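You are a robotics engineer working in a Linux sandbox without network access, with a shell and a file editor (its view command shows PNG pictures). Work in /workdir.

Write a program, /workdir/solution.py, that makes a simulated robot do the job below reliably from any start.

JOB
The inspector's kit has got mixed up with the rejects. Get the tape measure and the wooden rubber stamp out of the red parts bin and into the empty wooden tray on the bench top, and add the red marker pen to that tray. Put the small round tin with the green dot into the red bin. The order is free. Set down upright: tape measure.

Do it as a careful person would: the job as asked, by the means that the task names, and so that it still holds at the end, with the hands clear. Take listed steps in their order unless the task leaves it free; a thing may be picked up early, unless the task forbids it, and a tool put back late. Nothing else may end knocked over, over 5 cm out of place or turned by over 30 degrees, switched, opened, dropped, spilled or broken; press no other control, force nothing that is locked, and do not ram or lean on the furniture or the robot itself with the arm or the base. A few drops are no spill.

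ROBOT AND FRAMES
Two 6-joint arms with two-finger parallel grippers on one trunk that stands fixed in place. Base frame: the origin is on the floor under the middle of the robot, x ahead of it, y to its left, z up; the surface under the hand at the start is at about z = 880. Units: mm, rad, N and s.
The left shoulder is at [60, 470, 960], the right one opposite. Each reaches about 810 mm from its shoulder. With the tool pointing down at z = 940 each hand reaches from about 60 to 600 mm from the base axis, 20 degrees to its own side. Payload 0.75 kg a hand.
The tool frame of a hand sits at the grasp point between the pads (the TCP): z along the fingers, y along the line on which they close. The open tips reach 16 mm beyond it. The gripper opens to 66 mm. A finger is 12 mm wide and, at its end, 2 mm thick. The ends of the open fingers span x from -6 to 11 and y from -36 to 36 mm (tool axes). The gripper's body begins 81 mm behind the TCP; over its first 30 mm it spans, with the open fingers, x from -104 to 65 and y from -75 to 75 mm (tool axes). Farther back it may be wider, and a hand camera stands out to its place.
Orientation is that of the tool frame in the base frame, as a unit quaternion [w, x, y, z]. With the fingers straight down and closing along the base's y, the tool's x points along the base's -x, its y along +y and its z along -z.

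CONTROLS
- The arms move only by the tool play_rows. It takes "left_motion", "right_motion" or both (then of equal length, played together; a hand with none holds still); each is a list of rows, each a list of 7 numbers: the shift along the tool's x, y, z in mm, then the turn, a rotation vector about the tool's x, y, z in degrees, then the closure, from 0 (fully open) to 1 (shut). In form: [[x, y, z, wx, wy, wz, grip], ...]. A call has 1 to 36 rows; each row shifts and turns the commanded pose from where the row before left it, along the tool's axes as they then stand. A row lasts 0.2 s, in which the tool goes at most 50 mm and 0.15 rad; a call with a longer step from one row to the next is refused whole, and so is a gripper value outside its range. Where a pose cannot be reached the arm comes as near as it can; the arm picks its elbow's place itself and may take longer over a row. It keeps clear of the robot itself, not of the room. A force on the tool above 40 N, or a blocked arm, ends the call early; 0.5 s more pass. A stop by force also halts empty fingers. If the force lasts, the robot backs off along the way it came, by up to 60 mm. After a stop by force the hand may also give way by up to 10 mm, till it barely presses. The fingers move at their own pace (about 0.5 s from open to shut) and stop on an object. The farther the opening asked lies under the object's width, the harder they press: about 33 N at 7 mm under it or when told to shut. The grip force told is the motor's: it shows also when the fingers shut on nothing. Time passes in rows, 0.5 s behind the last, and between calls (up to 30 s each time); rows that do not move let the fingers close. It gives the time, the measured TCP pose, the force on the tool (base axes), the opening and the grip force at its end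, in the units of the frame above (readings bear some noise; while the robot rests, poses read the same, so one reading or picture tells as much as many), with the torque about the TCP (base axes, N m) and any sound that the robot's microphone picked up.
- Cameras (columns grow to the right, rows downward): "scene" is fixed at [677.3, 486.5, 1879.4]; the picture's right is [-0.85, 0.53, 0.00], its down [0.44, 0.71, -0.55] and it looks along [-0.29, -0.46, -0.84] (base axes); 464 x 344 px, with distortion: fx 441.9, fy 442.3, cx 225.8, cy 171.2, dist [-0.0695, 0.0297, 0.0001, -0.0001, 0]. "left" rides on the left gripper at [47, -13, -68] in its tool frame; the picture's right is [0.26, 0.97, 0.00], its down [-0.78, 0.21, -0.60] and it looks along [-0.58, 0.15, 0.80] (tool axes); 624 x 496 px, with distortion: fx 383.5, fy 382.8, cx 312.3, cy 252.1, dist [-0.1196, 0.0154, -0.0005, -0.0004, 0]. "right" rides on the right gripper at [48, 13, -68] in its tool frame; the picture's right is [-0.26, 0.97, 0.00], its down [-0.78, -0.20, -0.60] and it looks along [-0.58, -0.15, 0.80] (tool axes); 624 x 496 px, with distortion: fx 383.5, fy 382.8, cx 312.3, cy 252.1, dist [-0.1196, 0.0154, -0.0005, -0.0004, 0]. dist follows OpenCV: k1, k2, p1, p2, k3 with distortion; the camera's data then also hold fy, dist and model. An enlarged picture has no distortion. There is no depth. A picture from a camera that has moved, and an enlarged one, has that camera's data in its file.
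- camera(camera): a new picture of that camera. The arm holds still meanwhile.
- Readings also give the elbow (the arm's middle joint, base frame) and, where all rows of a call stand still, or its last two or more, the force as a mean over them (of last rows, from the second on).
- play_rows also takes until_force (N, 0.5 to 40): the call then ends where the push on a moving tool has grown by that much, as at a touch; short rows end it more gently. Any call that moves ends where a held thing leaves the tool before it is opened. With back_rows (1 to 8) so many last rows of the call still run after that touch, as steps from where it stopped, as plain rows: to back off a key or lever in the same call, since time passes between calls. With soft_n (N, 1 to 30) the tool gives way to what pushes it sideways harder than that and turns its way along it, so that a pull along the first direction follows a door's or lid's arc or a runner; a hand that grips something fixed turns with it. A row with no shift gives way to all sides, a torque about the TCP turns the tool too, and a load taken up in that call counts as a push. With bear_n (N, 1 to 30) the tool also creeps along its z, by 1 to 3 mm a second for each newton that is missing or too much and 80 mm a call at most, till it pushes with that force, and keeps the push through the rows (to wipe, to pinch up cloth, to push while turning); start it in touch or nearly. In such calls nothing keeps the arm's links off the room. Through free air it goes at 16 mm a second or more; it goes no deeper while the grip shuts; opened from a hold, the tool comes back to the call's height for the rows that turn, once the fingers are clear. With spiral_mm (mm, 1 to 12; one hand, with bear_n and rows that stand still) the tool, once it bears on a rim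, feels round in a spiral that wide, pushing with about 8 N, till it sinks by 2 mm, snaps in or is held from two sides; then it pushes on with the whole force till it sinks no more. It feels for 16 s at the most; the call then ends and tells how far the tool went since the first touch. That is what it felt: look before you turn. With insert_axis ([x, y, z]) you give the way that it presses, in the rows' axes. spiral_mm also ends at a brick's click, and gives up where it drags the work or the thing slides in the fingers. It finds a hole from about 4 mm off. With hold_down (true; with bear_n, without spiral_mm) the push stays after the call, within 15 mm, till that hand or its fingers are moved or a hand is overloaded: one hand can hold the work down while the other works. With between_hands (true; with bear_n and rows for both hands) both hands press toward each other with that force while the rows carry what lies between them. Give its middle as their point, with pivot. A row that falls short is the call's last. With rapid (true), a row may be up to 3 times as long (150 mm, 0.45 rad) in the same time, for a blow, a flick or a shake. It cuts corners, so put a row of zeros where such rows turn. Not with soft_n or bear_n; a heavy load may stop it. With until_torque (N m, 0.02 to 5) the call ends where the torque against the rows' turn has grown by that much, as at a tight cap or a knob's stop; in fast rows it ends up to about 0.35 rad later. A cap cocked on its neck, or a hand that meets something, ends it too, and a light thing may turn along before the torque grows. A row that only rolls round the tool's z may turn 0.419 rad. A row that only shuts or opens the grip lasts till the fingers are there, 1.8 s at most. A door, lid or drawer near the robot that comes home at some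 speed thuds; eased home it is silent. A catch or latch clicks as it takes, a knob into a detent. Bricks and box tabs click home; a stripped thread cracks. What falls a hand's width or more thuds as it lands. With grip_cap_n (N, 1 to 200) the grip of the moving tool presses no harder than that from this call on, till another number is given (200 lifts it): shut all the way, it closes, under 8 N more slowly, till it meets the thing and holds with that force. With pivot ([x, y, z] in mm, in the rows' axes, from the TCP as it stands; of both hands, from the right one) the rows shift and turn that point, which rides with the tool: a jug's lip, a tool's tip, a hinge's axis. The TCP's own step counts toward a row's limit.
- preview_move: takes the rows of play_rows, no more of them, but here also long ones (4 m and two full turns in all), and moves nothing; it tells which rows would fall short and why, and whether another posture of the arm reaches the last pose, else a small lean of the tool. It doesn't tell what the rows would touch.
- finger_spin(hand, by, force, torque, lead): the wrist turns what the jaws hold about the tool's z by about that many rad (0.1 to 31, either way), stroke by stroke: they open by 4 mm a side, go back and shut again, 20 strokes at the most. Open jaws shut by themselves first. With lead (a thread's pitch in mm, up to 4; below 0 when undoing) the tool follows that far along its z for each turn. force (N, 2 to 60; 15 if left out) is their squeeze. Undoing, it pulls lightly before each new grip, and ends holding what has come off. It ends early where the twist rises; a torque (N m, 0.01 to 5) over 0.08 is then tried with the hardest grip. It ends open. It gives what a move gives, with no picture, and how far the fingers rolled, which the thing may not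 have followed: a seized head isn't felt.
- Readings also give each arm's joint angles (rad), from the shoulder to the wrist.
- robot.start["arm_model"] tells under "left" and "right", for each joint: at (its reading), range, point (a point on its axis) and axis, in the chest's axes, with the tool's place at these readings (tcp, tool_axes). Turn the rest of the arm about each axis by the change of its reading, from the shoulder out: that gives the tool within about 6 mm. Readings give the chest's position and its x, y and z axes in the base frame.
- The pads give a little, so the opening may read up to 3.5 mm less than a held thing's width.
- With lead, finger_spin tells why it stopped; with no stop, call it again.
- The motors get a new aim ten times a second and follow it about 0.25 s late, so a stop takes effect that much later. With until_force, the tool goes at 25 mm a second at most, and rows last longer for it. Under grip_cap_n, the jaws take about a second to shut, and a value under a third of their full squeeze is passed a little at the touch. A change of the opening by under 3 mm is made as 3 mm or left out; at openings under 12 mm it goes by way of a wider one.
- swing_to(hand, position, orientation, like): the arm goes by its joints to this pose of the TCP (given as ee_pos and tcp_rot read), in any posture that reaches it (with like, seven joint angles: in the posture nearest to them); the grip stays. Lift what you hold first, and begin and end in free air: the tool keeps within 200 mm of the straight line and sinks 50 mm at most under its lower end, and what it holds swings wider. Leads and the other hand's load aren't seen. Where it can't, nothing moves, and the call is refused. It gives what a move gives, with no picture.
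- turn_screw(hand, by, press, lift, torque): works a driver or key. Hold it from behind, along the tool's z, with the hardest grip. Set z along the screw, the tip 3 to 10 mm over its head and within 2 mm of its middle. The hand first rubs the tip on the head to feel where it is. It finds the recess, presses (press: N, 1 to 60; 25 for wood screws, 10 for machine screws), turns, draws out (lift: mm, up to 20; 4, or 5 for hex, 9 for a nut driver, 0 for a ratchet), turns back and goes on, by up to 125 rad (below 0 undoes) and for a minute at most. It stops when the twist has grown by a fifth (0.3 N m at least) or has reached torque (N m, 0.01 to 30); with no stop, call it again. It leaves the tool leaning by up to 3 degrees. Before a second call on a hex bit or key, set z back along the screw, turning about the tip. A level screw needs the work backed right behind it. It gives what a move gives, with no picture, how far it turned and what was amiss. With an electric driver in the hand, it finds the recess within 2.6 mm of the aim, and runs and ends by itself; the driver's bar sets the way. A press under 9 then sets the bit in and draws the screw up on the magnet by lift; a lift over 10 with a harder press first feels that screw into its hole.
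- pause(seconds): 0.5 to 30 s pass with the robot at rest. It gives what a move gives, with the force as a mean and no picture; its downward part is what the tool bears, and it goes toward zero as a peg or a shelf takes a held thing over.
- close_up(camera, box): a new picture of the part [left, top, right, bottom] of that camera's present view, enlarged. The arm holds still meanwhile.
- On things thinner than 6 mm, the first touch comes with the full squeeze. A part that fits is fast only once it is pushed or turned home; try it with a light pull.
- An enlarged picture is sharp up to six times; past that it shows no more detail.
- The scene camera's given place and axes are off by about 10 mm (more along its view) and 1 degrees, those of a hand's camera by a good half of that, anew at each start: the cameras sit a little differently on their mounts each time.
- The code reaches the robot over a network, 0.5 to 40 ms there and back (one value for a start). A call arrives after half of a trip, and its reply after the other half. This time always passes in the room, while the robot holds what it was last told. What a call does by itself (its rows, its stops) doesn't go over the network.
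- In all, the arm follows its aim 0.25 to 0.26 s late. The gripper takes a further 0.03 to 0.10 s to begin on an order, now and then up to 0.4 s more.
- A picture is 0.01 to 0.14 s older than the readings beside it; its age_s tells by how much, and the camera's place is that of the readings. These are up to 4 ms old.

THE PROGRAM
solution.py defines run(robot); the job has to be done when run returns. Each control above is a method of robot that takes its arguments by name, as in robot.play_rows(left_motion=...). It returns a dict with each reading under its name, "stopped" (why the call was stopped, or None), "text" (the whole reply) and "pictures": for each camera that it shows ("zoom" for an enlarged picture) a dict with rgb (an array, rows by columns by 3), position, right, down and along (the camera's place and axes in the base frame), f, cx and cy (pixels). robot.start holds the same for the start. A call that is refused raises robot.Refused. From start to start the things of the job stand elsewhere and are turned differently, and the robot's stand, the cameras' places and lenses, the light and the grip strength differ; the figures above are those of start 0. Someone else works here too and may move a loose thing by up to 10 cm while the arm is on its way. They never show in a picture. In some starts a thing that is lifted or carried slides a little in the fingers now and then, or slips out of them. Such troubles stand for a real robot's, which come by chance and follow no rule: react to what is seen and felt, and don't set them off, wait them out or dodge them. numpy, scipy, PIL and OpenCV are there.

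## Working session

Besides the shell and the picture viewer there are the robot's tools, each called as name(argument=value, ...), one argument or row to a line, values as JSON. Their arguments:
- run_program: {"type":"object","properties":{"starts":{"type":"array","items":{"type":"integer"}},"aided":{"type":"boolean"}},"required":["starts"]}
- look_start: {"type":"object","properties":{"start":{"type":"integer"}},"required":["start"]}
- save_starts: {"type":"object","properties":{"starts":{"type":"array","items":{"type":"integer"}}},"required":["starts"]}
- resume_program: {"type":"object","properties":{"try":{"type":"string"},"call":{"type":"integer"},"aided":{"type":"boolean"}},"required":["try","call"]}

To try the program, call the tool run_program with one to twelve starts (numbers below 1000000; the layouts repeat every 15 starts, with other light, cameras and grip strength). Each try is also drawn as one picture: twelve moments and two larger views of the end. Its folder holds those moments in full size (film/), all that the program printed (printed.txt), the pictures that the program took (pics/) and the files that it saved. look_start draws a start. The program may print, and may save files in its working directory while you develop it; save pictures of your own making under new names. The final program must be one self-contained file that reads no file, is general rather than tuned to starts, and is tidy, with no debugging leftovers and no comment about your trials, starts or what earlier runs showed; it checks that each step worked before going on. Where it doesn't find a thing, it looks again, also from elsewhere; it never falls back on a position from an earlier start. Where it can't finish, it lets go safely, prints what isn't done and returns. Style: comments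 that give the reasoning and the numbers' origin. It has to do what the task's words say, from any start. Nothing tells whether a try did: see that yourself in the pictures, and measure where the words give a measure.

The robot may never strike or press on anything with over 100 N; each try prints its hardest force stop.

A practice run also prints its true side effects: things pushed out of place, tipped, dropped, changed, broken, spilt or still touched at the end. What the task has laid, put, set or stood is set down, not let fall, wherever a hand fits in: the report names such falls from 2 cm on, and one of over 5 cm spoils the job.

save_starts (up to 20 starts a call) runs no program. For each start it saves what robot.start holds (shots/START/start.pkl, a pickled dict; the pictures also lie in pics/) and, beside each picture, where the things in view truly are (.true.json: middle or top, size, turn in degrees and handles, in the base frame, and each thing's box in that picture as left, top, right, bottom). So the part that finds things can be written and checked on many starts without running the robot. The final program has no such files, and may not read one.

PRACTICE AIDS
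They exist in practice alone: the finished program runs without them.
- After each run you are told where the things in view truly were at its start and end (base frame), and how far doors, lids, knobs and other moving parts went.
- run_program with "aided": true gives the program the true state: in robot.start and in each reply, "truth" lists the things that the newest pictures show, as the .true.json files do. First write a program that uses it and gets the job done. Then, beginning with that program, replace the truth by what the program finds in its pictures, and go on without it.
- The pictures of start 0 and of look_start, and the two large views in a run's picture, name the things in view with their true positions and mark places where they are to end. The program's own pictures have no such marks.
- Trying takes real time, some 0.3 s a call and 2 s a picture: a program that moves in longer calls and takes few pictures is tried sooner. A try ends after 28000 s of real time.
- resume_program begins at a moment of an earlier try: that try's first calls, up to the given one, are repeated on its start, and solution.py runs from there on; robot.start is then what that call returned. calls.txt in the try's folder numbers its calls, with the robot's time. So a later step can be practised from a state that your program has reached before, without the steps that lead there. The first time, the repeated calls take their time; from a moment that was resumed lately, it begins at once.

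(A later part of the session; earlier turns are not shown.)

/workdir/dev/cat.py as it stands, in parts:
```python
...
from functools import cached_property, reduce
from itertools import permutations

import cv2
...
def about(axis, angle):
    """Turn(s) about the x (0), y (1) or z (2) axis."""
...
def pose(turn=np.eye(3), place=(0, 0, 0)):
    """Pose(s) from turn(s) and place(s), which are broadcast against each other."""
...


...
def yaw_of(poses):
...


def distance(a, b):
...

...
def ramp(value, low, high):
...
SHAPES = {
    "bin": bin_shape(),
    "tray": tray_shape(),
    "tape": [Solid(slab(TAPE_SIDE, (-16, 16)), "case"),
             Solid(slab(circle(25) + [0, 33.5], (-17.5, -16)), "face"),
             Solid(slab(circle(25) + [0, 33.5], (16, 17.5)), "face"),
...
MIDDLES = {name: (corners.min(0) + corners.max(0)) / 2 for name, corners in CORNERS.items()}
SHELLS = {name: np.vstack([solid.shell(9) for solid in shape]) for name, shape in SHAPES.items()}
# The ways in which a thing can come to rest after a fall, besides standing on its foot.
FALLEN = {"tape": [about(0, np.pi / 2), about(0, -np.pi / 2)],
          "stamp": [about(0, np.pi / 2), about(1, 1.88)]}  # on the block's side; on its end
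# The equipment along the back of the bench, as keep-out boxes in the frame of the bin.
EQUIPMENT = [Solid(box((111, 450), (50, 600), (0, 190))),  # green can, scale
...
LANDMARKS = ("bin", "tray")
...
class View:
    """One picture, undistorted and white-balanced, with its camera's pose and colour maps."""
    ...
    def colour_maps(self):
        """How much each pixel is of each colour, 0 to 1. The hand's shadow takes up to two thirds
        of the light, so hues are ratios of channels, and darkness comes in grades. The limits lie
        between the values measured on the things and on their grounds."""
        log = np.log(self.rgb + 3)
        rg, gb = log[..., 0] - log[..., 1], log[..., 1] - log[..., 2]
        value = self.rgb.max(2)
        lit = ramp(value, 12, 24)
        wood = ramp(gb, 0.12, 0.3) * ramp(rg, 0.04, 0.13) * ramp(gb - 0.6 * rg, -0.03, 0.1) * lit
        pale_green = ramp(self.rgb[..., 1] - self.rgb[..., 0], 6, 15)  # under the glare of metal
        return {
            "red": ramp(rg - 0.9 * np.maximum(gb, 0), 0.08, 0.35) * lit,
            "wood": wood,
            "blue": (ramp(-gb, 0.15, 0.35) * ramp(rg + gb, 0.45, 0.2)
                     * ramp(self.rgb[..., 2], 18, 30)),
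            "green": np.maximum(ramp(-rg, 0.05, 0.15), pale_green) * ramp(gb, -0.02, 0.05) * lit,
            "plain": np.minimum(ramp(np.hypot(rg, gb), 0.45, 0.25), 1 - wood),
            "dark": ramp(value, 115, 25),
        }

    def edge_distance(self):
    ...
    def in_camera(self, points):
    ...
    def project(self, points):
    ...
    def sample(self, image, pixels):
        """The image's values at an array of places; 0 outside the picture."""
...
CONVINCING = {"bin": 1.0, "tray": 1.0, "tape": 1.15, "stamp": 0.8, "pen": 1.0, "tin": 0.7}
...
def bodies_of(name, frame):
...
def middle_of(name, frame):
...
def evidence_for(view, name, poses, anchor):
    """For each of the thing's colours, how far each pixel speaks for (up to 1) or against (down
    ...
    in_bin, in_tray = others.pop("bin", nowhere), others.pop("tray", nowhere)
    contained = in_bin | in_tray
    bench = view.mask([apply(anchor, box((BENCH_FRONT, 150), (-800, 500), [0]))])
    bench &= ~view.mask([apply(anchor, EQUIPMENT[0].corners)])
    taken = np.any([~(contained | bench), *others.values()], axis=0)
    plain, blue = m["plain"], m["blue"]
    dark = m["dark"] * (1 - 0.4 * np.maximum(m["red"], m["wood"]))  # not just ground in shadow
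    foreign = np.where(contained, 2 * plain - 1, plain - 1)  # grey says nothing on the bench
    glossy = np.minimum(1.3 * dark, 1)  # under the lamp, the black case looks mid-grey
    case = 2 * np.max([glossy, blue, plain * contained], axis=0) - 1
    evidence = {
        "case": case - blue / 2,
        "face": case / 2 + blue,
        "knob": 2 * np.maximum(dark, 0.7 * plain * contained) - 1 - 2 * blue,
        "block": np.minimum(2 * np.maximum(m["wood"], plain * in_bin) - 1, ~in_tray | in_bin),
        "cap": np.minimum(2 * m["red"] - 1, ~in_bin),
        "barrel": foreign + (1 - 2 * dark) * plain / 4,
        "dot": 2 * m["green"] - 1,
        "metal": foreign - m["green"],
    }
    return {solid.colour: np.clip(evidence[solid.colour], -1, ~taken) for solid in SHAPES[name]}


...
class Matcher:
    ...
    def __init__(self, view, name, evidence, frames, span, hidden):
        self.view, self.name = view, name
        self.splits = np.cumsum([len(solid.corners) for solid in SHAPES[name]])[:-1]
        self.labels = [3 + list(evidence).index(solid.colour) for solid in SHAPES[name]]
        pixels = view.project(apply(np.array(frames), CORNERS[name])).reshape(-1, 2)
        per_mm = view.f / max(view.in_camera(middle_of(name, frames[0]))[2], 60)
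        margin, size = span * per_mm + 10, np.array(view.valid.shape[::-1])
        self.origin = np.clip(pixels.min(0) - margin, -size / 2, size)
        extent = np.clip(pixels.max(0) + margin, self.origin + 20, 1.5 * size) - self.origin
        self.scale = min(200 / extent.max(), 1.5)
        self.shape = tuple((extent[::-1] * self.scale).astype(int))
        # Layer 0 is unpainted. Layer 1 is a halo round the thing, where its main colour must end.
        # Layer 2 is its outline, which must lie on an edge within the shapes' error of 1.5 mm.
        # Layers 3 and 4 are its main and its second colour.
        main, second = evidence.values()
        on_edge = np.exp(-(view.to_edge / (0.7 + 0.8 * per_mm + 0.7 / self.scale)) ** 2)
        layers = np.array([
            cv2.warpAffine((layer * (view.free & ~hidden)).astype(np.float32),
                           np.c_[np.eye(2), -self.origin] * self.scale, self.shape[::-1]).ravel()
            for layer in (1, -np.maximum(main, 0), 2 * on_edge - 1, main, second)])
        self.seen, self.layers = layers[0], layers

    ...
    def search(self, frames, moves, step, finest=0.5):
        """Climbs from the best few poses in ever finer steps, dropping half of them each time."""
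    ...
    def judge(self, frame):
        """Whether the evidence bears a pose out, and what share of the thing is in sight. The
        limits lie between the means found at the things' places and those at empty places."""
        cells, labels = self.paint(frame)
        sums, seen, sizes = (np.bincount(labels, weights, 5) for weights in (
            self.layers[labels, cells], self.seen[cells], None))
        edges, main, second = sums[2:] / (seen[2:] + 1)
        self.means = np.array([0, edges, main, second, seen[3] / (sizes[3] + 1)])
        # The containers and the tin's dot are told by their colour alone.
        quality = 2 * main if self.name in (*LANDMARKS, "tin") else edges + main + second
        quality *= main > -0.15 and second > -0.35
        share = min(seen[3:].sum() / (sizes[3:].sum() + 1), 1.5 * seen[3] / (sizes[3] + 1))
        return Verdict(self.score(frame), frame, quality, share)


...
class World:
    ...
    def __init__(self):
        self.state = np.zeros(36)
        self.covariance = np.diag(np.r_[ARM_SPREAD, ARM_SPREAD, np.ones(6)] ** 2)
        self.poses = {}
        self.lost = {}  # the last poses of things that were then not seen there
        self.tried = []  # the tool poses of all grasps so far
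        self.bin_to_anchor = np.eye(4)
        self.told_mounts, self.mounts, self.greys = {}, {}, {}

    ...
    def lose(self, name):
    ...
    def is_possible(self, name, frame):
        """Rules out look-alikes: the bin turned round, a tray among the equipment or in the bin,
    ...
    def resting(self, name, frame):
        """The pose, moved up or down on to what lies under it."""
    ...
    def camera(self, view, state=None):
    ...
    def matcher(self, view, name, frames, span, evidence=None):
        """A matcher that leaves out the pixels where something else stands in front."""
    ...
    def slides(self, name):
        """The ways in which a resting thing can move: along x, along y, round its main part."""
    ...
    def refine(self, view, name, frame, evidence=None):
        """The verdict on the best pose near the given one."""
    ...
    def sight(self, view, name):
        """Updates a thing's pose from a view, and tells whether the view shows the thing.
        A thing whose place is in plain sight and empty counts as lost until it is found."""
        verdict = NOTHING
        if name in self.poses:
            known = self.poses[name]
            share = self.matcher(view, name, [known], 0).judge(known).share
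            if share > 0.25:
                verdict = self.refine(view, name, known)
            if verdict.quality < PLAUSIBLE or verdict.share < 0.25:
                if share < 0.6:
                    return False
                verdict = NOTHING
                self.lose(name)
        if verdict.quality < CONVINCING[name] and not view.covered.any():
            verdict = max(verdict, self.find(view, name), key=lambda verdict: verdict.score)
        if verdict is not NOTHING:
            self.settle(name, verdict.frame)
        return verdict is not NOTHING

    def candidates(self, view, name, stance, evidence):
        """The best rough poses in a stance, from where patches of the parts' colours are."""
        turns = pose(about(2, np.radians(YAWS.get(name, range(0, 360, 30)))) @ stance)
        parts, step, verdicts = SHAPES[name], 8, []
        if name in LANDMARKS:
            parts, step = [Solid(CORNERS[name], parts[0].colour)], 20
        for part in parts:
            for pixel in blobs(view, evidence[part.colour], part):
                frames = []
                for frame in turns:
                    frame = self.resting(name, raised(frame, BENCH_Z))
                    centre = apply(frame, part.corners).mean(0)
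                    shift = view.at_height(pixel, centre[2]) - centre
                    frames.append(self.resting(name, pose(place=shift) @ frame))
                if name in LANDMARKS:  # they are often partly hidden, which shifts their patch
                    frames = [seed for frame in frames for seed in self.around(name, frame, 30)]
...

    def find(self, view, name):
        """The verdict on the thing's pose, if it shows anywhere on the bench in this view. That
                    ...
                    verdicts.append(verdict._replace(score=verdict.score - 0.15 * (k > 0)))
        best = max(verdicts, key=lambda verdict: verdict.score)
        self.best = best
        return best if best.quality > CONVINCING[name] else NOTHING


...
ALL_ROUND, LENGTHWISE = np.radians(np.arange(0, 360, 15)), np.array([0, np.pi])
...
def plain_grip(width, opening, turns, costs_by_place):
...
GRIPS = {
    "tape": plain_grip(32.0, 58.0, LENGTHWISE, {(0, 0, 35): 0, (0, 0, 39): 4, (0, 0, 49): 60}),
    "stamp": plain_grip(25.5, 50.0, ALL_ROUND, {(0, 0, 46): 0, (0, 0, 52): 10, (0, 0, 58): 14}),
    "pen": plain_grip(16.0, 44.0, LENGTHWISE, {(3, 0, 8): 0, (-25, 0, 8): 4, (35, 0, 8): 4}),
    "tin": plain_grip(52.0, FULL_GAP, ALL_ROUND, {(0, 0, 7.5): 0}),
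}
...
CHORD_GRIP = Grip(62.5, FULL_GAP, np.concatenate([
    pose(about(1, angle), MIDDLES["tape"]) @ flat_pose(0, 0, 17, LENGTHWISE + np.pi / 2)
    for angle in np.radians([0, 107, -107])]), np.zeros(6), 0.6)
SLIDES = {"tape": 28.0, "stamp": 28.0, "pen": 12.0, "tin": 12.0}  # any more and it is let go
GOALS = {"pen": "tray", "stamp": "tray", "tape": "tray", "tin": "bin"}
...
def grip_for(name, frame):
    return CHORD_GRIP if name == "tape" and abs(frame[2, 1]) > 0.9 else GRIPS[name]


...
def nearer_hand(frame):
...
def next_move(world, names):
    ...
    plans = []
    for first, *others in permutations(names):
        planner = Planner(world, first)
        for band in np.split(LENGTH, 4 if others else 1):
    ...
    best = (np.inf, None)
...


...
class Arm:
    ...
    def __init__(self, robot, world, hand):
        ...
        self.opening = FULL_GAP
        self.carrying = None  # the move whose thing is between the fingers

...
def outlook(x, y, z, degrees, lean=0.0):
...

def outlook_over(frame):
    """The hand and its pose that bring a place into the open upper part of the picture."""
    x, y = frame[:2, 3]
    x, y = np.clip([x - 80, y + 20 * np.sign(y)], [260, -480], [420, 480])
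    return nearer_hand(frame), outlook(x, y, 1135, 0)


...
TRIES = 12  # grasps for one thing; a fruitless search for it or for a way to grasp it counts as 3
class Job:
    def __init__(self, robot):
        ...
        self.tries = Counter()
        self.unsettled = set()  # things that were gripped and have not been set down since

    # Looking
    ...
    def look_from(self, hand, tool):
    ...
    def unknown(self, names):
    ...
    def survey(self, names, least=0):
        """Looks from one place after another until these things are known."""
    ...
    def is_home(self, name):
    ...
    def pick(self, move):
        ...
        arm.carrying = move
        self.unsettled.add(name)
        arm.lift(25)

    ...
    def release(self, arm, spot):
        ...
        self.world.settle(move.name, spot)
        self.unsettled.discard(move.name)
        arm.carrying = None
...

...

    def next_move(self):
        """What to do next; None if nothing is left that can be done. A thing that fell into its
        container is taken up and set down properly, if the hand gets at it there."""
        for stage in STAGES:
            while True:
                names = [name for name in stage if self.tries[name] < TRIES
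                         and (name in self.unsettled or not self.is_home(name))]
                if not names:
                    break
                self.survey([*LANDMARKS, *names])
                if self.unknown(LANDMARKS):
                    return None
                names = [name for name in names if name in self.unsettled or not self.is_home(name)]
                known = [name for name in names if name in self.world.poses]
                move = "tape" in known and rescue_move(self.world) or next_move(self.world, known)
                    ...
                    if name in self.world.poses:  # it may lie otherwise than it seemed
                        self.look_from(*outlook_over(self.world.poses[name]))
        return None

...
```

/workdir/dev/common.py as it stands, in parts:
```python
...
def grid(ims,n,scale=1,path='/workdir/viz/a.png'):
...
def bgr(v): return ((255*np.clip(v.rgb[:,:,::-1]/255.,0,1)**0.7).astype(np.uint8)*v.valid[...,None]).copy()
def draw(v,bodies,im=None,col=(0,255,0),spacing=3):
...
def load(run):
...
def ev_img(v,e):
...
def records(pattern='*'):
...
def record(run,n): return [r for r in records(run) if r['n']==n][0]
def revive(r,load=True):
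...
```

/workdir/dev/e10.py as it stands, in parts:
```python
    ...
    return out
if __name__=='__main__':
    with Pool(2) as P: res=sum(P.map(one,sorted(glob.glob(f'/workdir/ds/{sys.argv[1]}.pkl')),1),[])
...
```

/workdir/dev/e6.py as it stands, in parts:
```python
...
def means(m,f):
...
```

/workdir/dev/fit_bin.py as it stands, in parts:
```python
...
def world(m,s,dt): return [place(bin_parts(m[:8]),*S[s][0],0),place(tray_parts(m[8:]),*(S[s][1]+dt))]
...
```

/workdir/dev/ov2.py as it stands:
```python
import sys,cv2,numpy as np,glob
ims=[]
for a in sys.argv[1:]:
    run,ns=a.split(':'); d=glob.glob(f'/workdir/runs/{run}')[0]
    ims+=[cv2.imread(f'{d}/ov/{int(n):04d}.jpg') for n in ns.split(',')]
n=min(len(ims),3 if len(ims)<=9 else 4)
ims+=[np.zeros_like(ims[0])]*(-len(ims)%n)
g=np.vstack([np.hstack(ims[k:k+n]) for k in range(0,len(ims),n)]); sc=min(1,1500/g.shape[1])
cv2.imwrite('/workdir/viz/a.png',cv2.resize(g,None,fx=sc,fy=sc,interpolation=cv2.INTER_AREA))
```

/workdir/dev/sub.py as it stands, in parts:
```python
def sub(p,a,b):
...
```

View /workdir/viz/a.png

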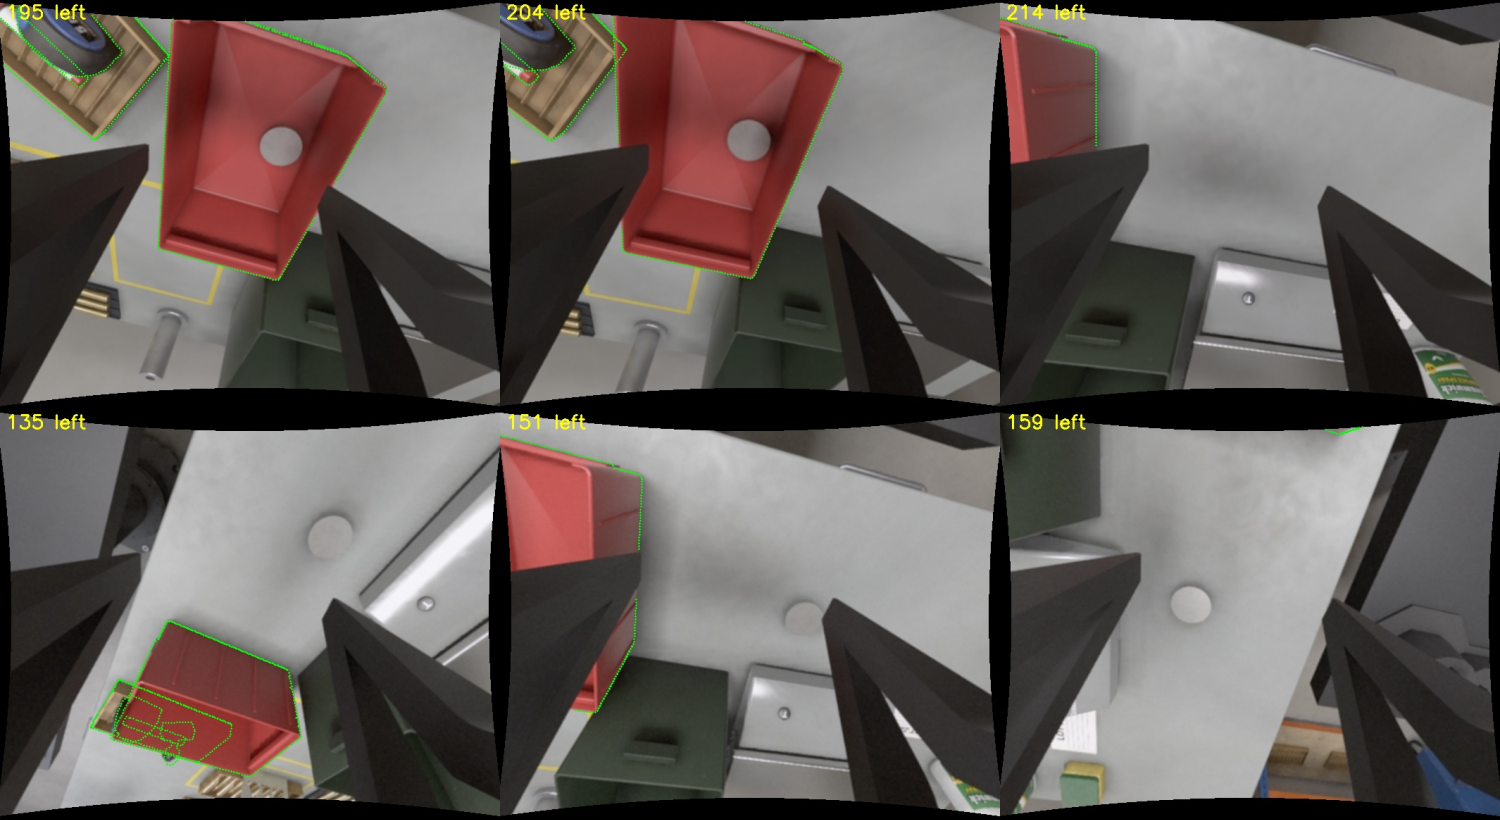

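```bash
cd /workdir && grep -n -A6 "MOVED" runs/027_start221/trace.txt | grep -v " move \| opening " | cut -c1-170 | head; echo; sed -n '/STAGED/,$p' runs/027_start227/trace.txt | grep -v " move \| opening \|sight pen\|TRUTH stamp\|sight tin" | cut -c1-150 | head -24;  grep -B2 STAGED runs/027_start227/trace.txt | cut -c1-150; echo; sed -n '/STAGED/,$p' runs/027_start222/trace.txt | grep -v " move \| opening \|sight pen\|sight tin\|sight tape" | cut -c1-150 | head -22;  grep -B3 STAGED runs/027_start222/trace.txt | cut -c1-150
```

```text
335:[236] MOVED tray
336-[236] landmarks bin [418.2  70.2] -0
337-[236] look left [ 399.8  149.3 1142. ] yaw-90 lean-3 side7 gap 65.9 n=1 med=0.00 bin [418.2  70.2] -0 NO tray

[55] STAGED DROP ['tape', 'across', 40]
[55] SETBACK reach the tape measure slipped out of the fingers
[61] look left [ 294.5  235.4 1135. ] yaw-0 lean-0 side-0 gap 65.6 n=1 med=0.00 bin [416.9 119.3] -0 tray [391.1 -70.8] -14
[61]    sight tape [337.  153.5 917.5] 69 tilt 0 q1.92 s0.75 FOUND q1.82
[61] === PICK stamp left cost 4 z46 spot [346.5 -26.7 889. ]
[64] look left [456.  115.9 993.3] yaw-164 lean-10 side-0 gap 65.6 n=1 med=0.00 bin [415.9 120.4] -0 tray [390.8 -70.4] -14
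[64]    sight stamp [459.9 120.5 923. ] 88 tilt 0 q1.45 s1.00 
[71] look left [453.8 120.6 938.3] yaw-167 lean-10 side-0 gap 49.7 n=1 med=0.00 bin [415.9 120.4] -0 tray [390.8 -70.4] -14
[71]    sight stamp [458.9 119.5 923. ] 88 tilt 0 q1.03 s0.96 
[73] === PUT left
[78] look left [347.7 -20.3 996.2] yaw91 lean-10 side-0 gap 23.8 n=1 med=0.00 bin [416.  120.4] -0 tray [390.4 -70.5] -14
[89]    TRUTH pen [387.0, -90.0, 898.0] -13.0 0 889.0
[90]    TRUTH pen [386.0, -89.0, 898.0] -13.0 0 889.0
[90] touch left err [-1.9  1.7 -0. ] 1.1deg
[94] look left [ 342.1  -17.7 1013.7] yaw91 lean-11 side-0 gap 65.6 n=1 med=0.00 bin [413.4 120.6] -0 tray [390.3 -70. ] -14
[94]    sight stamp [342.1 -23.  928. ] -10 tilt 0 q1.45 s1.00 
[97] look left [ 263.6  175.7 1134. ] yaw-0 lean1 side-0 gap 65.6 n=1 med=0.00 bin [413.1 120.4] -0 tray [390.2 -70.2] -14
[97]    sight stamp [342.  -24.2 928. ] -14 tilt 0 q1.05 s0.94 
[97]    sight tape [336.7 154.7 917.5] 72 tilt 0 q1.83 s0.88 
[99] look left [ 259.   176.3 1135.3] yaw0 lean-0 side0 gap 65.6 n=1 med=0.00 bin [412.2 120.5] -0 tray [390.3 -70.1] -14
[99]    sight stamp [342.6 -24.  928. ] -19 tilt 0 q1.03 s0.94 
[99]    sight tape [336.3 154.7 917.5] 75 tilt 0 q1.89 s0.89 
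[101] look left [ 260.4  174.4 1134.1] yaw-0 lean-0 side-0 gap 65.6 n=1 med=0.00 bin [411.6 120.6] -0 tray [390.2 -70. ] -14
[101]    sight stamp [342.5 -24.  928. ] -17 tilt 0 q1.06 s0.95 
[54]    TRUTH stamp [463.0, 121.0, 923.0] -90.0 0 884.0
[54]    TRUTH bin [416.0, 122.0, 942.0] -90.0 0 880.0
[55] STAGED DROP ['tape', 'across', 40]

[64] STAGED DROP ['stamp', 'across', 120]
[64] SETBACK reach the rubber stamp slipped out of the fingers
[73] look right [ 317.7  -72.5 1135.3] yaw-0 lean2 side3 gap 65.5 n=1 med=0.00 bin [420.6  70.2] 0 tray [ 406.3 -110.5] 2
[73]    sight stamp [365.2 -99.5 904. ] 10 tilt 90 q0.87 s1.00 FOUND q1.09
[73] === PICK stamp right cost 4 z46 spot [ 378.4 -106.9  904. ]
[78] look right [ 366.6 -108.6  968.9] yaw-80 lean15 side0 gap 65.5 n=1 med=0.00 bin [420.7  70. ] 0 tray [ 406.4 -110.7] 2
[78]    sight stamp [ 365.8 -100.1  904. ] 10 tilt 90 q1.54 s0.35 
[83] look right [ 368.  -108.3  916.2] yaw-81 lean15 side0 gap 49.7 n=1 med=0.00 bin [420.7  70.1] 0 tray [ 406.5 -110.6] 2
[83]    sight stamp [ 365.8 -100.3  904. ] 13 tilt 90 q1.00 s0.77 
[84]    TRUTH stamp [366.0, -102.0, 904.0] 8.0 91 887.0
[84]    TRUTH pen [403.0, -149.0, 899.0] -159.0 48 885.0
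[84]    TRUTH tray [405.0, -110.0, 893.0] 92.0 0 880.0
[84] SETBACK pick the fingers missed the rubber stamp
[85]    TRUTH stamp [366.0, -102.0, 904.0] 8.0 91 888.0
[90] look right [ 274.9  -83.9 1130. ] yaw-0 lean-0 side-1 gap 65.5 n=1 med=0.00 bin [420.   69.8] 0 tray [ 407.1 -110.7] 2
[90]    sight stamp [ 369.6 -108.9  904. ] 10 tilt 90 q0.74 s1.00 FOUND q1.00
[90] === PICK stamp right cost 11 z46 spot [ 379.2 -107.2  904. ]
[93] look right [ 369.5 -117.   968.5] yaw-79 lean15 side0 gap 65.5 n=1 med=0.00 bin [420.1  69.7] 0 tray [ 407.5 -110.9] 2
[93] SETBACK home_in the rubber stamp is not where it was
[96] look right [ 282.7  -92.1 1130.6] yaw-0 lean0 side-1 gap 65.5 n=1 med=0.00 bin [420.2  69.7] 0 tray [ 407.7 -110.8] 2
[96]    sight stamp [ 368.1 -104.1  904. ] 10 tilt 90 q0.77 s1.00 FOUND q0.99
[96] === PICK stamp right cost 17 z46 spot [374.1 -96.  904. ]
[63]    TRUTH stamp [364.0, -99.0, 904.0] 10.0 91 888.0 | held-model [ -14.  -61. -192.] tilt 36 gap 37.7
[63]    TRUTH pen [403.0, -149.0, 899.0] -159.0 47 885.0
[63]    TRUTH tray [405.0, -111.0, 893.0] 92.0 0 880.0
[64] STAGED DROP ['stamp', 'across', 120]
```

```bash
cd /workdir && grep "TRUTH tape" runs/027_start227/trace.txt | tail -2;  grep -B4 -m1 "missed" runs/027_start222/trace.txt | grep opening; python3 dev/ov2.py 027_start221:236 027_start227:61,97 027_start222:73,83,93
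```

```text
[53]    TRUTH tape [376.0, 121.0, 1087.0] -90.0 0 1053.0 | held-model [4. 1. 1.] tilt 0 gap 31.6
[54]    TRUTH tape [342.0, 155.0, 900.0] -106.0 90 884.0 | held-model [ -31.  -60. -184.] tilt 0 gap 43.5
[84] opening right 0 -> 12.7 28.3
```

View /workdir/viz/a.png

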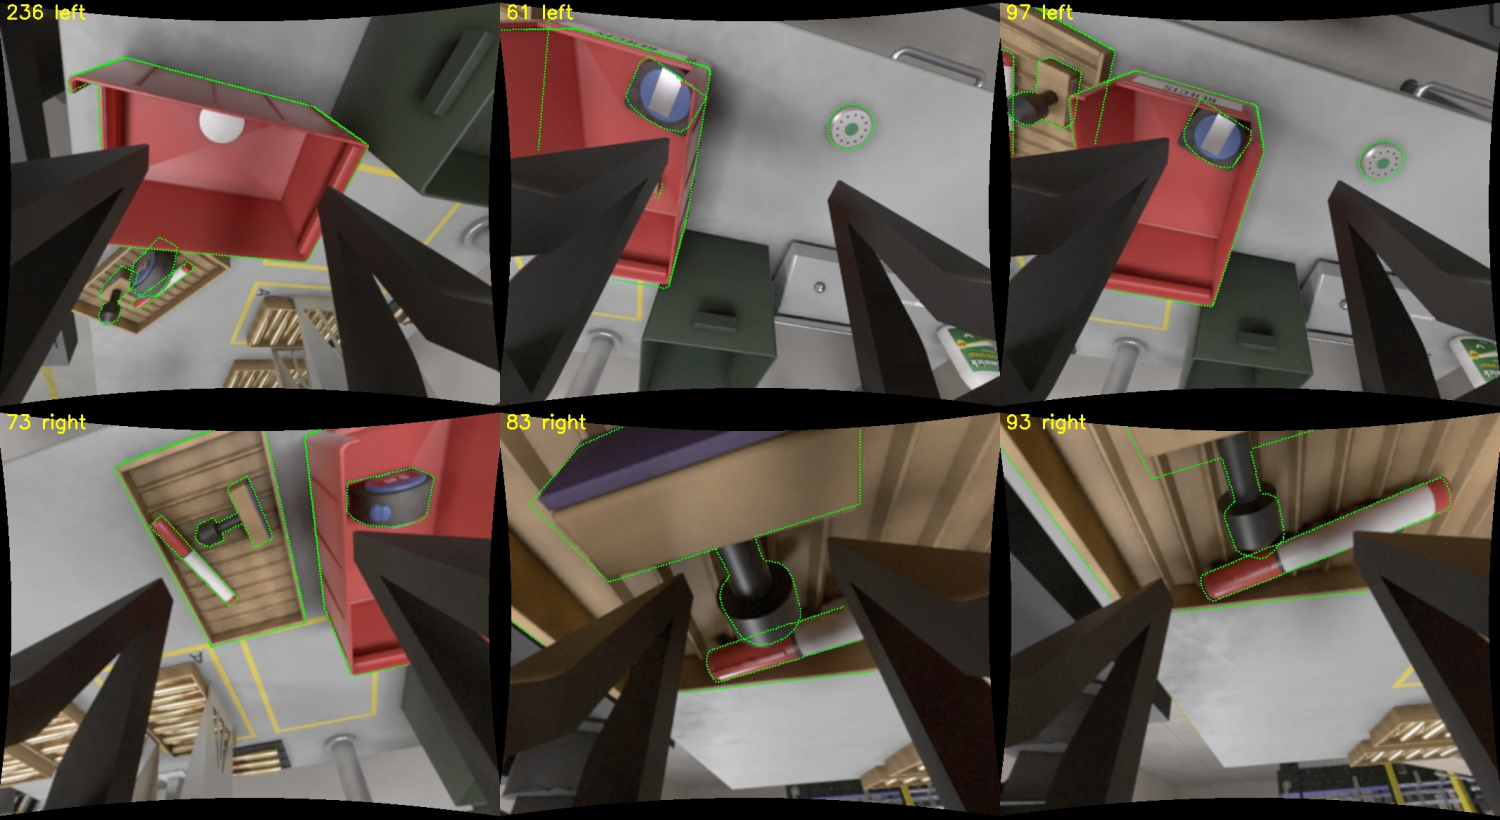

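```bash
cd /workdir/dev && python3 ds.py 027 >/dev/null && cat > t50.py <<'EOF'
from common import *
r=record('027_start227',61); w,v=revive(r); up=w.poses['tape']; w.lose('tape')
ev=evidence_for(v,'tape',w.poses,w.anchor)
def show(tag,vd):
    m=w.matcher(v,'tape',[vd.frame],24); m.judge(vd.frame)
    print(tag,f'score {vd.score:.2f} q {vd.quality:.2f} share {vd.share:.2f}',m.means[1:4],middle_of('tape',vd.frame).round(),np.degrees(yaw_of(vd.frame)).round(),w.is_possible('tape',vd.frame))
ims=[]
for k,st in enumerate([np.eye(3)]+FALLEN['tape']):
    for f in w.candidates(v,'tape',st,ev): vd=w.refine(v,'tape',f,ev); show(k,vd)
for s in (1,-1):
    f=pose(about(2,np.radians(-106))@about(0,s*np.pi/2)); f[:3,3]=[342+1,155-2.7,900]-f[:3,:3]@MIDDLES['tape']; f=w.resting('tape',f)
    vd=w.refine(v,'tape',f,ev); show(f'true{s}',vd); ims.append(draw(v,bodies_of('tape',vd.frame))[40:220,150:350])
ims+=[draw(v,bodies_of('tape',up))[40:220,150:350],ev_img(v,ev)[40:220,150:350]]
grid(ims,4,1.8)
r=record('027_start221',236); w,v=revive(r); known=w.lost['tray']; w.poses['tray']=known
m=w.matcher(v,'tray',[known],110); t=m.judge(known); print('tray there',t.score,t.quality,t.share,'near',m.search([known],w.slides('tray'),24,6)[::2], 'find',w.find(v,'tray').score)
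for n in (241,247,252):
    w,v=revive(record('027_start221',n)); w.find(v,'tray'); print(n,w.best.score,w.best.quality,w.best.share)
EOF
python3 t50.py
```

```text
Traceback (most recent call last):
  File "/workdir/dev/t50.py", line 2, in <module>
    r=record('027_start227',61); w,v=revive(r); up=w.poses['tape']; w.lose('tape')
                                                   ~~~~~~~^^^^^^^^
KeyError: 'tape'
```

View /workdir/viz/a.png

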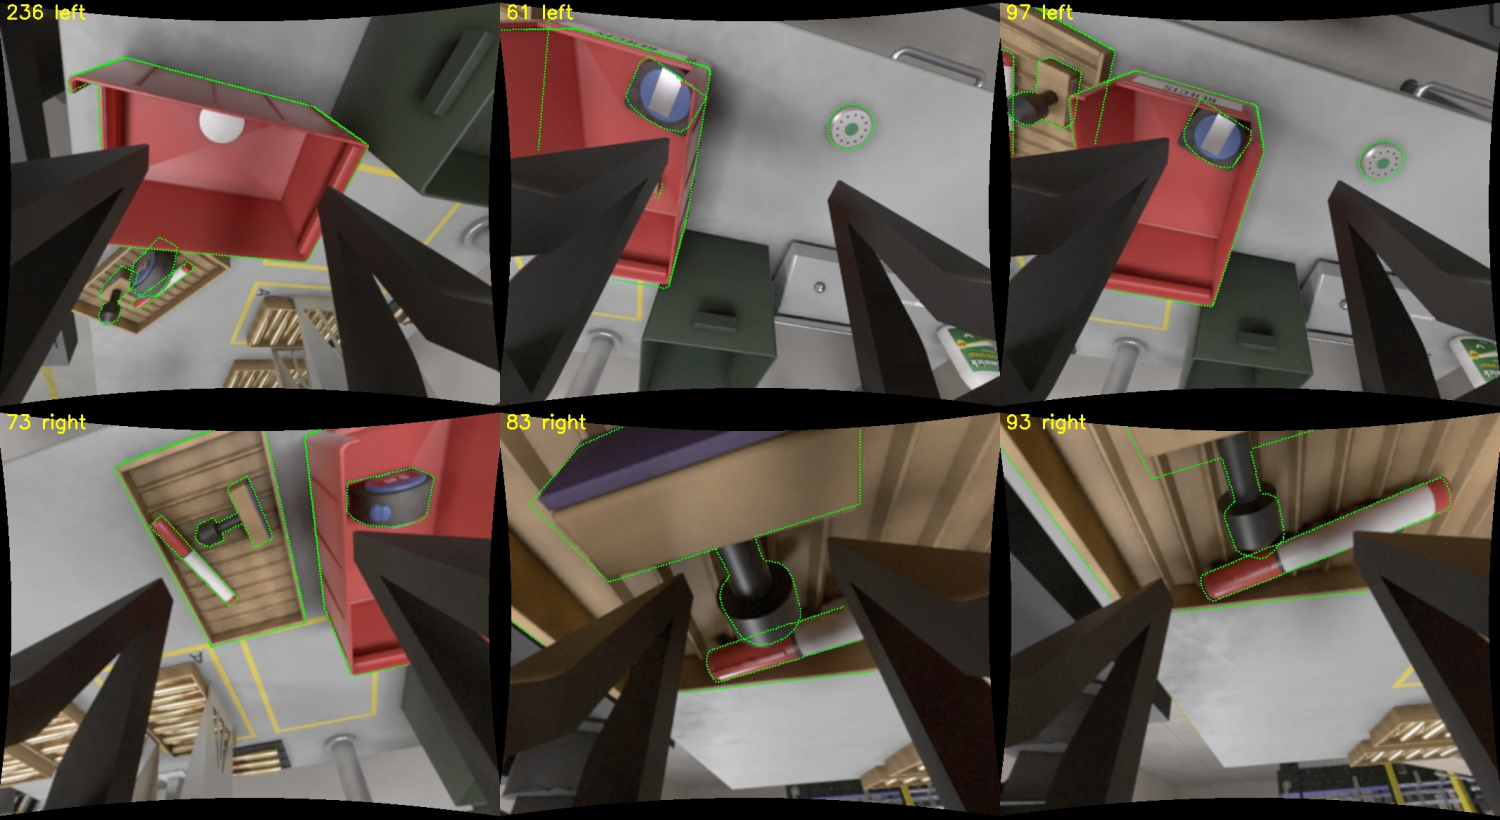

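```bash
cd /workdir/dev && sed -i "s/up=w.poses\['tape'\]; w.lose('tape')/up=w.find(v,'tape').frame/" t50.py && python3 t50.py
```

```text
0 score 0.80 q 1.92 share 0.75 [0.46 0.76 0.69] [336. 154. 918.] 67.0 True
0 score 0.81 q 1.82 share 0.77 [0.29 0.74 0.7 ] [337. 154. 918.] 69.0 True
0 score 0.81 q 1.80 share 0.76 [0.39 0.75 0.69] [337. 154. 918.] 71.0 True
1 score 0.84 q 2.19 share 0.64 [0.64 0.79 0.73] [334. 155. 902.] -106.0 True
1 score 0.63 q 1.69 share 0.59 [0.2  0.7  0.75] [336. 152. 902.] -5.0 True
1 score 0.62 q 1.77 share 0.56 [0.29 0.73 0.75] [336. 153. 902.] -9.0 True
2 score 0.84 q 2.19 share 0.65 [0.66 0.78 0.73] [334. 155. 902.] 74.0 True
2 score 0.83 q 2.16 share 0.65 [0.67 0.78 0.73] [334. 155. 902.] 73.0 True
2 score 0.84 q 2.16 share 0.65 [0.61 0.77 0.73] [334. 154. 902.] 75.0 True
true1 score 0.80 q 2.08 share 0.64 [0.57 0.77 0.71] [334. 155. 902.] -109.0 True
true-1 score 0.56 q 1.54 share 0.57 [0.24 0.52 0.75] [336. 152. 902.] -104.0 True
tray there 0.18863610522509514 1.5620041623202394 0.44003159012203164 near (np.float64(0.3683315546637111), np.float64(1.6880048825308211)) find -inf
241 -inf 0 0
247 -inf 0 0
252 -inf 0 0
```

```bash
cd /workdir/dev && cat > t51.py <<'EOF'
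from common import *
ims=[]
for n in (135,151,159,163):
    r=record('027_start223',n); w,v=revive(r)
    c=v.project(np.array([436.,420,890])).astype(int); 
    if not (60<c[0]<v.rgb.shape[1]-60 and 60<c[1]<v.rgb.shape[0]-60): print(n,'out',c); continue
    s=np.s_[c[1]-60:c[1]+60,c[0]-60:c[0]+60]
    level=cv2.GaussianBlur(400*np.log(v.rgb/35+1),(0,0),1); sl=[cv2.Sobel(level,cv2.CV_32F,k,1-k).astype(np.int16) for k in (1,0)]
    mag=np.hypot(*[a.astype(float) for a in sl]).max(2); log=np.log(v.rgb+3)
    print(n,'noise',np.percentile(mag[s],(25,50,75)),'tint in',(log[...,0]-log[...,2])[c[1]-6:c[1]+6,c[0]-6:c[0]+6].mean().round(3),'out',np.median((log[...,0]-log[...,2])[s]).round(3))
    g=lambda a:np.dstack([a]*3).astype(np.uint8)
    ims+=[bgr(v)[s],g(np.clip(mag[s]*3,0,255)),g(cv2.Canny(*sl,55,85,L2gradient=True)[s]),g(cv2.Canny(*sl,25,45,L2gradient=True)[s]),g(np.clip(128+1500*cv2.GaussianBlur(log[...,0]-log[...,2],(0,0),2)[s],0,255))]
grid(ims,5,2)
EOF
python3 t51.py
```

```text
135 noise [10.3  17.06 29.7 ] tint in 0.04 out 0.005
151 noise [11.   17.69 30.41] tint in 0.041 out 0.006
159 noise [ 9.49 15.   24.33] tint in 0.025 out 0.004
163 out [ -52498 -285453]
```

View /workdir/viz/a.png

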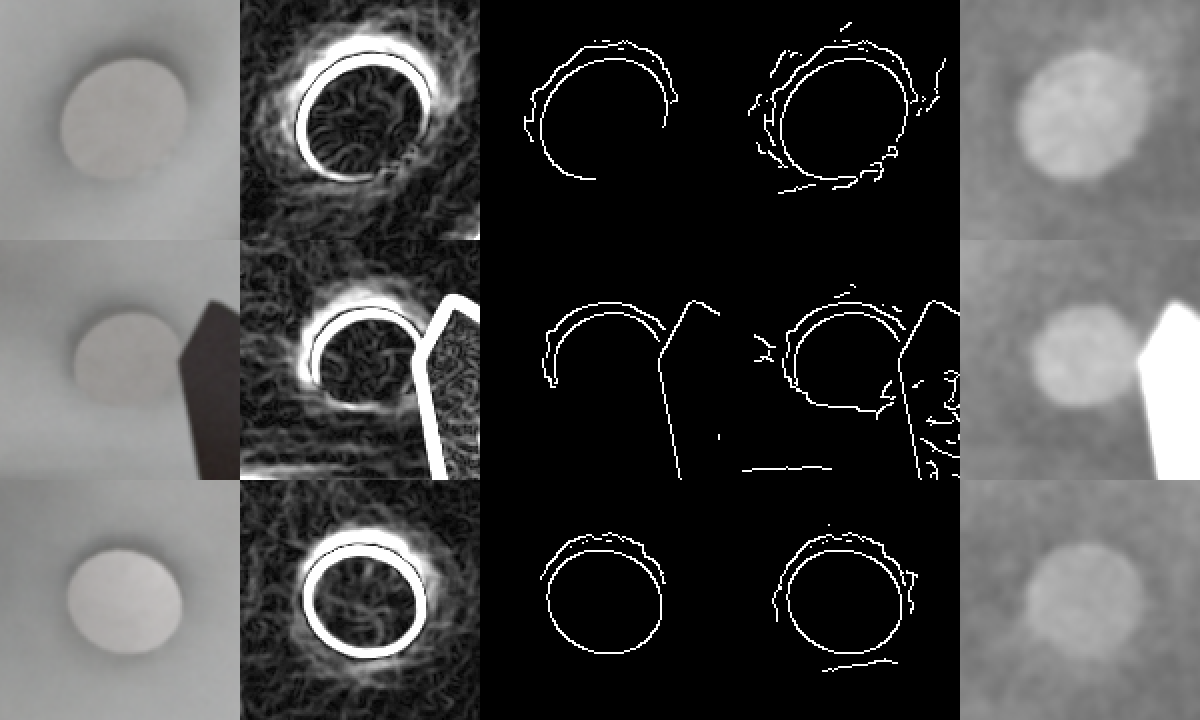

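```bash
cd /workdir && PYTHONPATH=dev python3 - <<'EOF'
from sub import sub
# --- shapes
sub('src/20_models.py' if 'FALLEN' in open('src/20_models.py').read() else 'src/10_head.py','''          "stamp": [about(0, np.pi / 2), about(1, 1.88)]}  # on the block's side; on its end
''','''          "stamp": [about(0, np.pi / 2), about(1, 1.88)],  # on the block's side; on its end
          "tin": [about(0, np.pi)]}
''')
# --- colour maps
sub('src/30_view.py','''            "dark": ramp(value, 115, 25),
''','''            "dark": ramp(value, 115, 25),
            "warmth": cv2.GaussianBlur(rg + gb, (0, 0), 2),
''')
sub('src/35_find.py','''    glossy = np.minimum''','''    # The tin's bare metal is 0.025 to 0.04 warmer than the bench.
    usual = np.median(m["warmth"][(plain > 0.9) & (m["dark"] < 0.3) & view.free])
    warm = ramp(m["warmth"] - usual, 0.01, 0.025) * plain * ~contained
    glossy = np.minimum''')
sub('src/35_find.py','''"metal": foreign - m["green"],''','''"metal": foreign + warm - m["green"],''')
sub('src/35_find.py','''        self.labels = [3 + list(evidence).index(solid.colour) for solid in SHAPES[name]]
''','''        self.colours = list(evidence)[::1 if frames[0][2, 2] > -0.9 else -1]  # the tin on its lid
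        self.labels = [3 + self.colours.index(solid.colour) for solid in SHAPES[name]]
''')
sub('src/35_find.py','''        main, second = evidence.values()
''','''        main, second = (evidence[colour] for colour in self.colours)
''')
sub('src/35_find.py','''        quality = 2 * main if self.name in (*LANDMARKS, "tin") else edges + main + second
''','''        quality = 2 * main if self.colours[0] in ("red", "wood", "dot") else edges + main + second
''')
# --- world
sub('src/40_world.py','''        self.tried = []''','''        self.unsettled = set()  # things that were gripped and have not been set down since
        self.tried = []''')
sub('src/40_world.py','''        if verdict.quality < CONVINCING[name] and not view.covered.any():
            verdict = max(verdict, self.find(view, name), key=lambda verdict: verdict.score)
''','''        doubtful = verdict.quality < CONVINCING[name] or name in self.unsettled
        if doubtful and not view.covered.any():
            verdict = self.best_of(name, [verdict, self.find(view, name)])
''')
sub('src/40_world.py','''        best = max(verdicts, key=lambda verdict: verdict.score)
        return best if''','''        best = self.best_of(name, verdicts)
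        return best if''')
sub('src/40_world.py','''    def candidates(self, view''','''    def best_of(self, name, verdicts):
        """The score favours poses that stand up in plain sight. After a fall that would be a
        prejudice, so then only what shows of each pose counts."""
        return max(verdicts, key=lambda v: v.quality if name in self.unsettled else v.score)

    def candidates(self, view''')
# --- plan
sub('src/50_plan.py','''SLIDES = {''','''# The pads touch a standing stamp's knob from beside its neck too, but not a lying one's.
KNOB_GRIP = plain_grip(25.5, 50.0, ALL_ROUND, {(0, 0, 60): 0})
SLIDES = {''')
sub('src/50_plan.py','''    return CHORD_GRIP if name == "tape" and abs(frame[2, 1]) > 0.9 else GRIPS[name]
''','''    fallen = {"tape": CHORD_GRIP, "stamp": KNOB_GRIP} if frame[2, 2] < 0.9 else {}
    return fallen.get(name, GRIPS[name])
''')
sub('src/50_plan.py','''    for first, *others in permutations(names):
        planner''','''    for first in names:
        others = [name for name in names if name != first]
        planner''')
sub('src/10_head.py','''from itertools import permutations
''','')
# --- job
s=open('src/70_job.py').read()
s=s.replace('''        self.unsettled = set()  # things that were gripped and have not been set down since
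''','')
s=s.replace('''        self.unsettled.add(name)''','''        world.unsettled.add(name)''').replace('self.unsettled.discard','self.world.unsettled.discard')
open('src/70_job.py','w').write(s)
sub('src/70_job.py','''                names = [name for name in stage if self.tries[name] < TRIES
                         and (name in self.unsettled or not self.is_home(name))]
                if not names:
                    break
                self.survey([*LANDMARKS, *names])
                if self.unknown(LANDMARKS):
                    return None
                names = [name for name in names if name in self.unsettled or not self.is_home(name)]
''','''                names = self.pending(stage)
                if not names:
                    break
                self.survey([*LANDMARKS, *names])
                self.survey(LANDMARKS)  # one may have been lost from sight on the way
                if self.unknown(LANDMARKS):
                    return None
                names = self.pending(names)
''')
sub('src/70_job.py','''    def next_move(self):
        """What to do next; None if nothing is left that can be done. A thing that fell into its
        container is taken up and set down properly, if the hand gets at it there."""
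''','''    def pending(self, names):
        """A thing that fell into its container still has to be taken up and set down properly."""
        return [name for name in names if self.tries[name] < TRIES
                and (name in self.world.unsettled or not self.is_home(name))]

    def next_move(self):
        """What to do next; None if nothing is left that can be done."""
''')
sub('src/70_job.py','''                        self.look_from(*outlook_over(self.world.poses[name]))
        return None''','''                        degrees = (0, 90, -90)[self.tries[name] // 3 % 3]
                        self.look_from(*outlook_over(self.world.poses[name], degrees))
        return None''')
sub('src/70_job.py','''def outlook_over(frame):
    """The hand and its pose that bring a place into the open upper part of the picture."""
    x, y = frame[:2, 3]
    x, y = np.clip([x - 80, y + 20 * np.sign(y)], [260, -480], [420, 480])
    return nearer_hand(frame), outlook(x, y, 1135, 0)
''','''def outlook_over(frame, degrees=0):
    """The hand and its pose that bring a place into the open upper part of the picture."""
    place = frame[:3, 3] + about(2, np.radians(degrees)) @ [-80, 20 * np.sign(frame[1, 3]), 0]
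    x, y = np.clip(place[:2], [260, -480], [420, 480])
    return nearer_hand(frame), outlook(x, y, 1135, degrees)
''')
EOF
./mk.sh; cd dev; cat > e11.py <<'EOF'
"""find with the thing marked unsettled: which stance wins, against the truth"""
from common import *
import cat
from multiprocessing import Pool
cv2.setNumThreads(1)
N=sys.argv[1]; P_=float(sys.argv[3])
def one(f):
    R=pickle.load(open(f,'rb')); out=[]; rng=np.random.default_rng(0); n=N
    for r in R:
        T=r['truth']
        if n not in T: continue
        fallen=T[n][2]>60
        if not fallen and rng.random()>P_: continue
        w,v=revive(r); c=getattr(w,'carrying',None)
        if c or r['gap']<40 or not all(k in w.poses and k in T and np.linalg.norm(w.poses[k][:2,3]-T[k][0][:2])<15 for k in LANDMARKS): continue
        mid=np.array(T[n][0])+[*np.mean([w.poses[k][:2,3]-T[k][0][:2] for k in LANDMARKS],0),0]
        w.lose(n); w.lost.setdefault(n,np.eye(4)); w.unsettled={n} if len(sys.argv)<5 else set(); t0=time.time(); vd=w.find(v,n)
        px=v.project(mid); vis=bool(v.sample(v.free,px[None,None])[0,0]>0.9) and v.in_camera(mid)[2]>0
        out.append((r['run'],r['n'],fallen,vis,round(np.linalg.norm(mid-v.camera[:3,3])),vd.frame is not None,vd.frame is not None and vd.frame[2,2]<0.9,round(vd.quality,2),round(np.linalg.norm(middle_of(n,vd.frame)-mid)) if vd.frame is not None else -1,round(time.time()-t0,1)))
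    return out
if __name__=='__main__':
    with Pool(2) as P: res=sum(P.map(one,sorted(sum((glob.glob(f'/workdir/ds/{p}.pkl') for p in sys.argv[2].split(',')),[])),1),[])
    for fallen in (False,True):
        R=[r for r in res if r[2]==fallen]; F=[r for r in R if r[5]]
        false=[r for r in F if r[8]>35]; stance=[r for r in F if r[8]<=35 and r[6]!=fallen]; ok=[r for r in F if r[8]<=35 and r[6]==fallen]
        print('fallen' if fallen else 'standing',len(R),'centre in view',sum(r[3] for r in R),'ok',len(ok),'wrong stance',len(stance),'false',len(false),'q ok',np.percentile([r[7] for r in ok] or [0],(0,10,50)),'err',np.percentile([r[8] for r in ok] or [0],(50,90)),'t',np.mean([r[9] for r in R] or [0]).round(1))
        for r in false[:5]+stance[:6]+[r for r in R if r[3] and not r[5] and fallen][:5]: print('    ',*r)
EOF
OMP_NUM_THREADS=1 timeout 570 python3 e11.py tin '027*,026*' 0.35
```

```text
1839 solution.py
standing 139 centre in view 70 ok 45 wrong stance 0 false 10 q ok [1.08 1.51 1.92] err [2. 4.] t 0.6
     026_start210 99 False False 478 True True 0.88 341 0.9
     026_start214 14 False False 537 True True 0.75 345 0.8
     026_start214 131 False False 436 True True 0.8 342 0.8
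     026_start215 14 False False 571 True True 0.72 355 0.7
     027_start221 141 False False 454 True True 0.77 335 0.3
fallen 22 centre in view 13 ok 8 wrong stance 0 false 2 q ok [0.97 1.16 1.44] err [3. 4.] t 0.8
     027_start223 146 True False 610 True True 0.9 419 0.8
     027_start223 174 True True 686 True True 0.73 404 0.9
     027_start221 198 True True 516 False False 0 -1 0.6
     027_start221 200 True True 684 False False 0 -1 0.7
     027_start221 214 True True 401 False False 0 -1 0.9
     027_start223 137 True True 973 False False 0 -1 0.7
numpy/_core/fromnumeric.py:3860: RuntimeWarning: Mean of empty slice.
  return _methods._mean(a, axis=axis, dtype=dtype,
numpy/_core/_methods.py:144: RuntimeWarning: invalid value encountered in divide
  ret = ret.dtype.type(ret / rcount)
numpy/_core/fromnumeric.py:3860: RuntimeWarning: Mean of empty slice.
  return _methods._mean(a, axis=axis, dtype=dtype,
numpy/_core/_methods.py:144: RuntimeWarning: invalid value encountered in divide
  ret = ret.dtype.type(ret / rcount)
```

```bash
cd /workdir/dev && cat > t52.py <<'EOF'
from common import *
ims=[]
for run,n in [('026_start210',99),('026_start214',14),('026_start215',14),('027_start221',141),('027_start223',146),('027_start223',174),('027_start223',135),('027_start223',151),('027_start223',159),('027_start221',195)]:
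    w,v=revive(record(run,n)); w.lose('tin'); w.lost.setdefault('tin',np.eye(4)); w.unsettled={'tin'}; vd=w.find(v,'tin')
    if vd.frame is None: print(run,n,'none'); continue
    m=w.matcher(v,'tin',[vd.frame],24); m.judge(vd.frame); print(run,n,m.means[1:4],vd.frame[:2,3].round(),round(distance(vd.frame,v.camera)),f'score {vd.score:.2f}')
    c=v.project(vd.frame[:3,3]).astype(int); im=np.pad(draw(v,bodies_of('tin',vd.frame),spacing=5),((70,70),(70,70),(0,0))); ims.append(im[c[1]:c[1]+140,c[0]:c[0]+140])
grid(ims,10,1)
U=[]
for k,r in enumerate(records('0[12][68]*')):
    if k%5: continue
    v=View(r['pic'],pickle.loads(r['world'])['greys'][r['hand']]); m=v.maps; s=(m['plain']>0.9)&(m['dark']<0.3)&v.valid
    if s.sum()>5000: U.append(np.median(m['warmth'][s]))
print(len(U),np.percentile(U,(1,5,25,50,75,95,99)).round(3).tolist())
EOF
python3 t52.py 2>&1 | grep -v Warn
```

```text
026_start210 99 [0.09 0.71 0.  ] [314. -66.] 327 score 0.38
026_start214 14 [-0.25  0.87  0.  ] [331. -33.] 320 score 0.36
026_start215 14 [-0.06  0.67  0.  ] [380.  35.] 345 score 0.18
027_start221 141 [-0.26  0.93  0.  ] [332. -34.] 199 score 0.35
027_start223 146 [0.07 0.76 0.  ] [512.   8.] 395 score 0.30
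027_start223 174 [-0.32  0.97  0.  ] [448.  16.] 375 score 0.24
027_start223 135 [0.28 0.97 0.  ] [435. 421.] 349 score 0.79
027_start223 151 [-0.03  0.93  0.  ] [436. 421.] 380 score 0.66
027_start223 159 [0.69 0.61 0.  ] [434. 418.] 363 score 0.68
027_start221 195 [0.63 0.75 0.  ] [418. 104.] 347 score 0.86
145 [-0.009, -0.005, 0.0, 0.003, 0.008, 0.055, 0.137]
```

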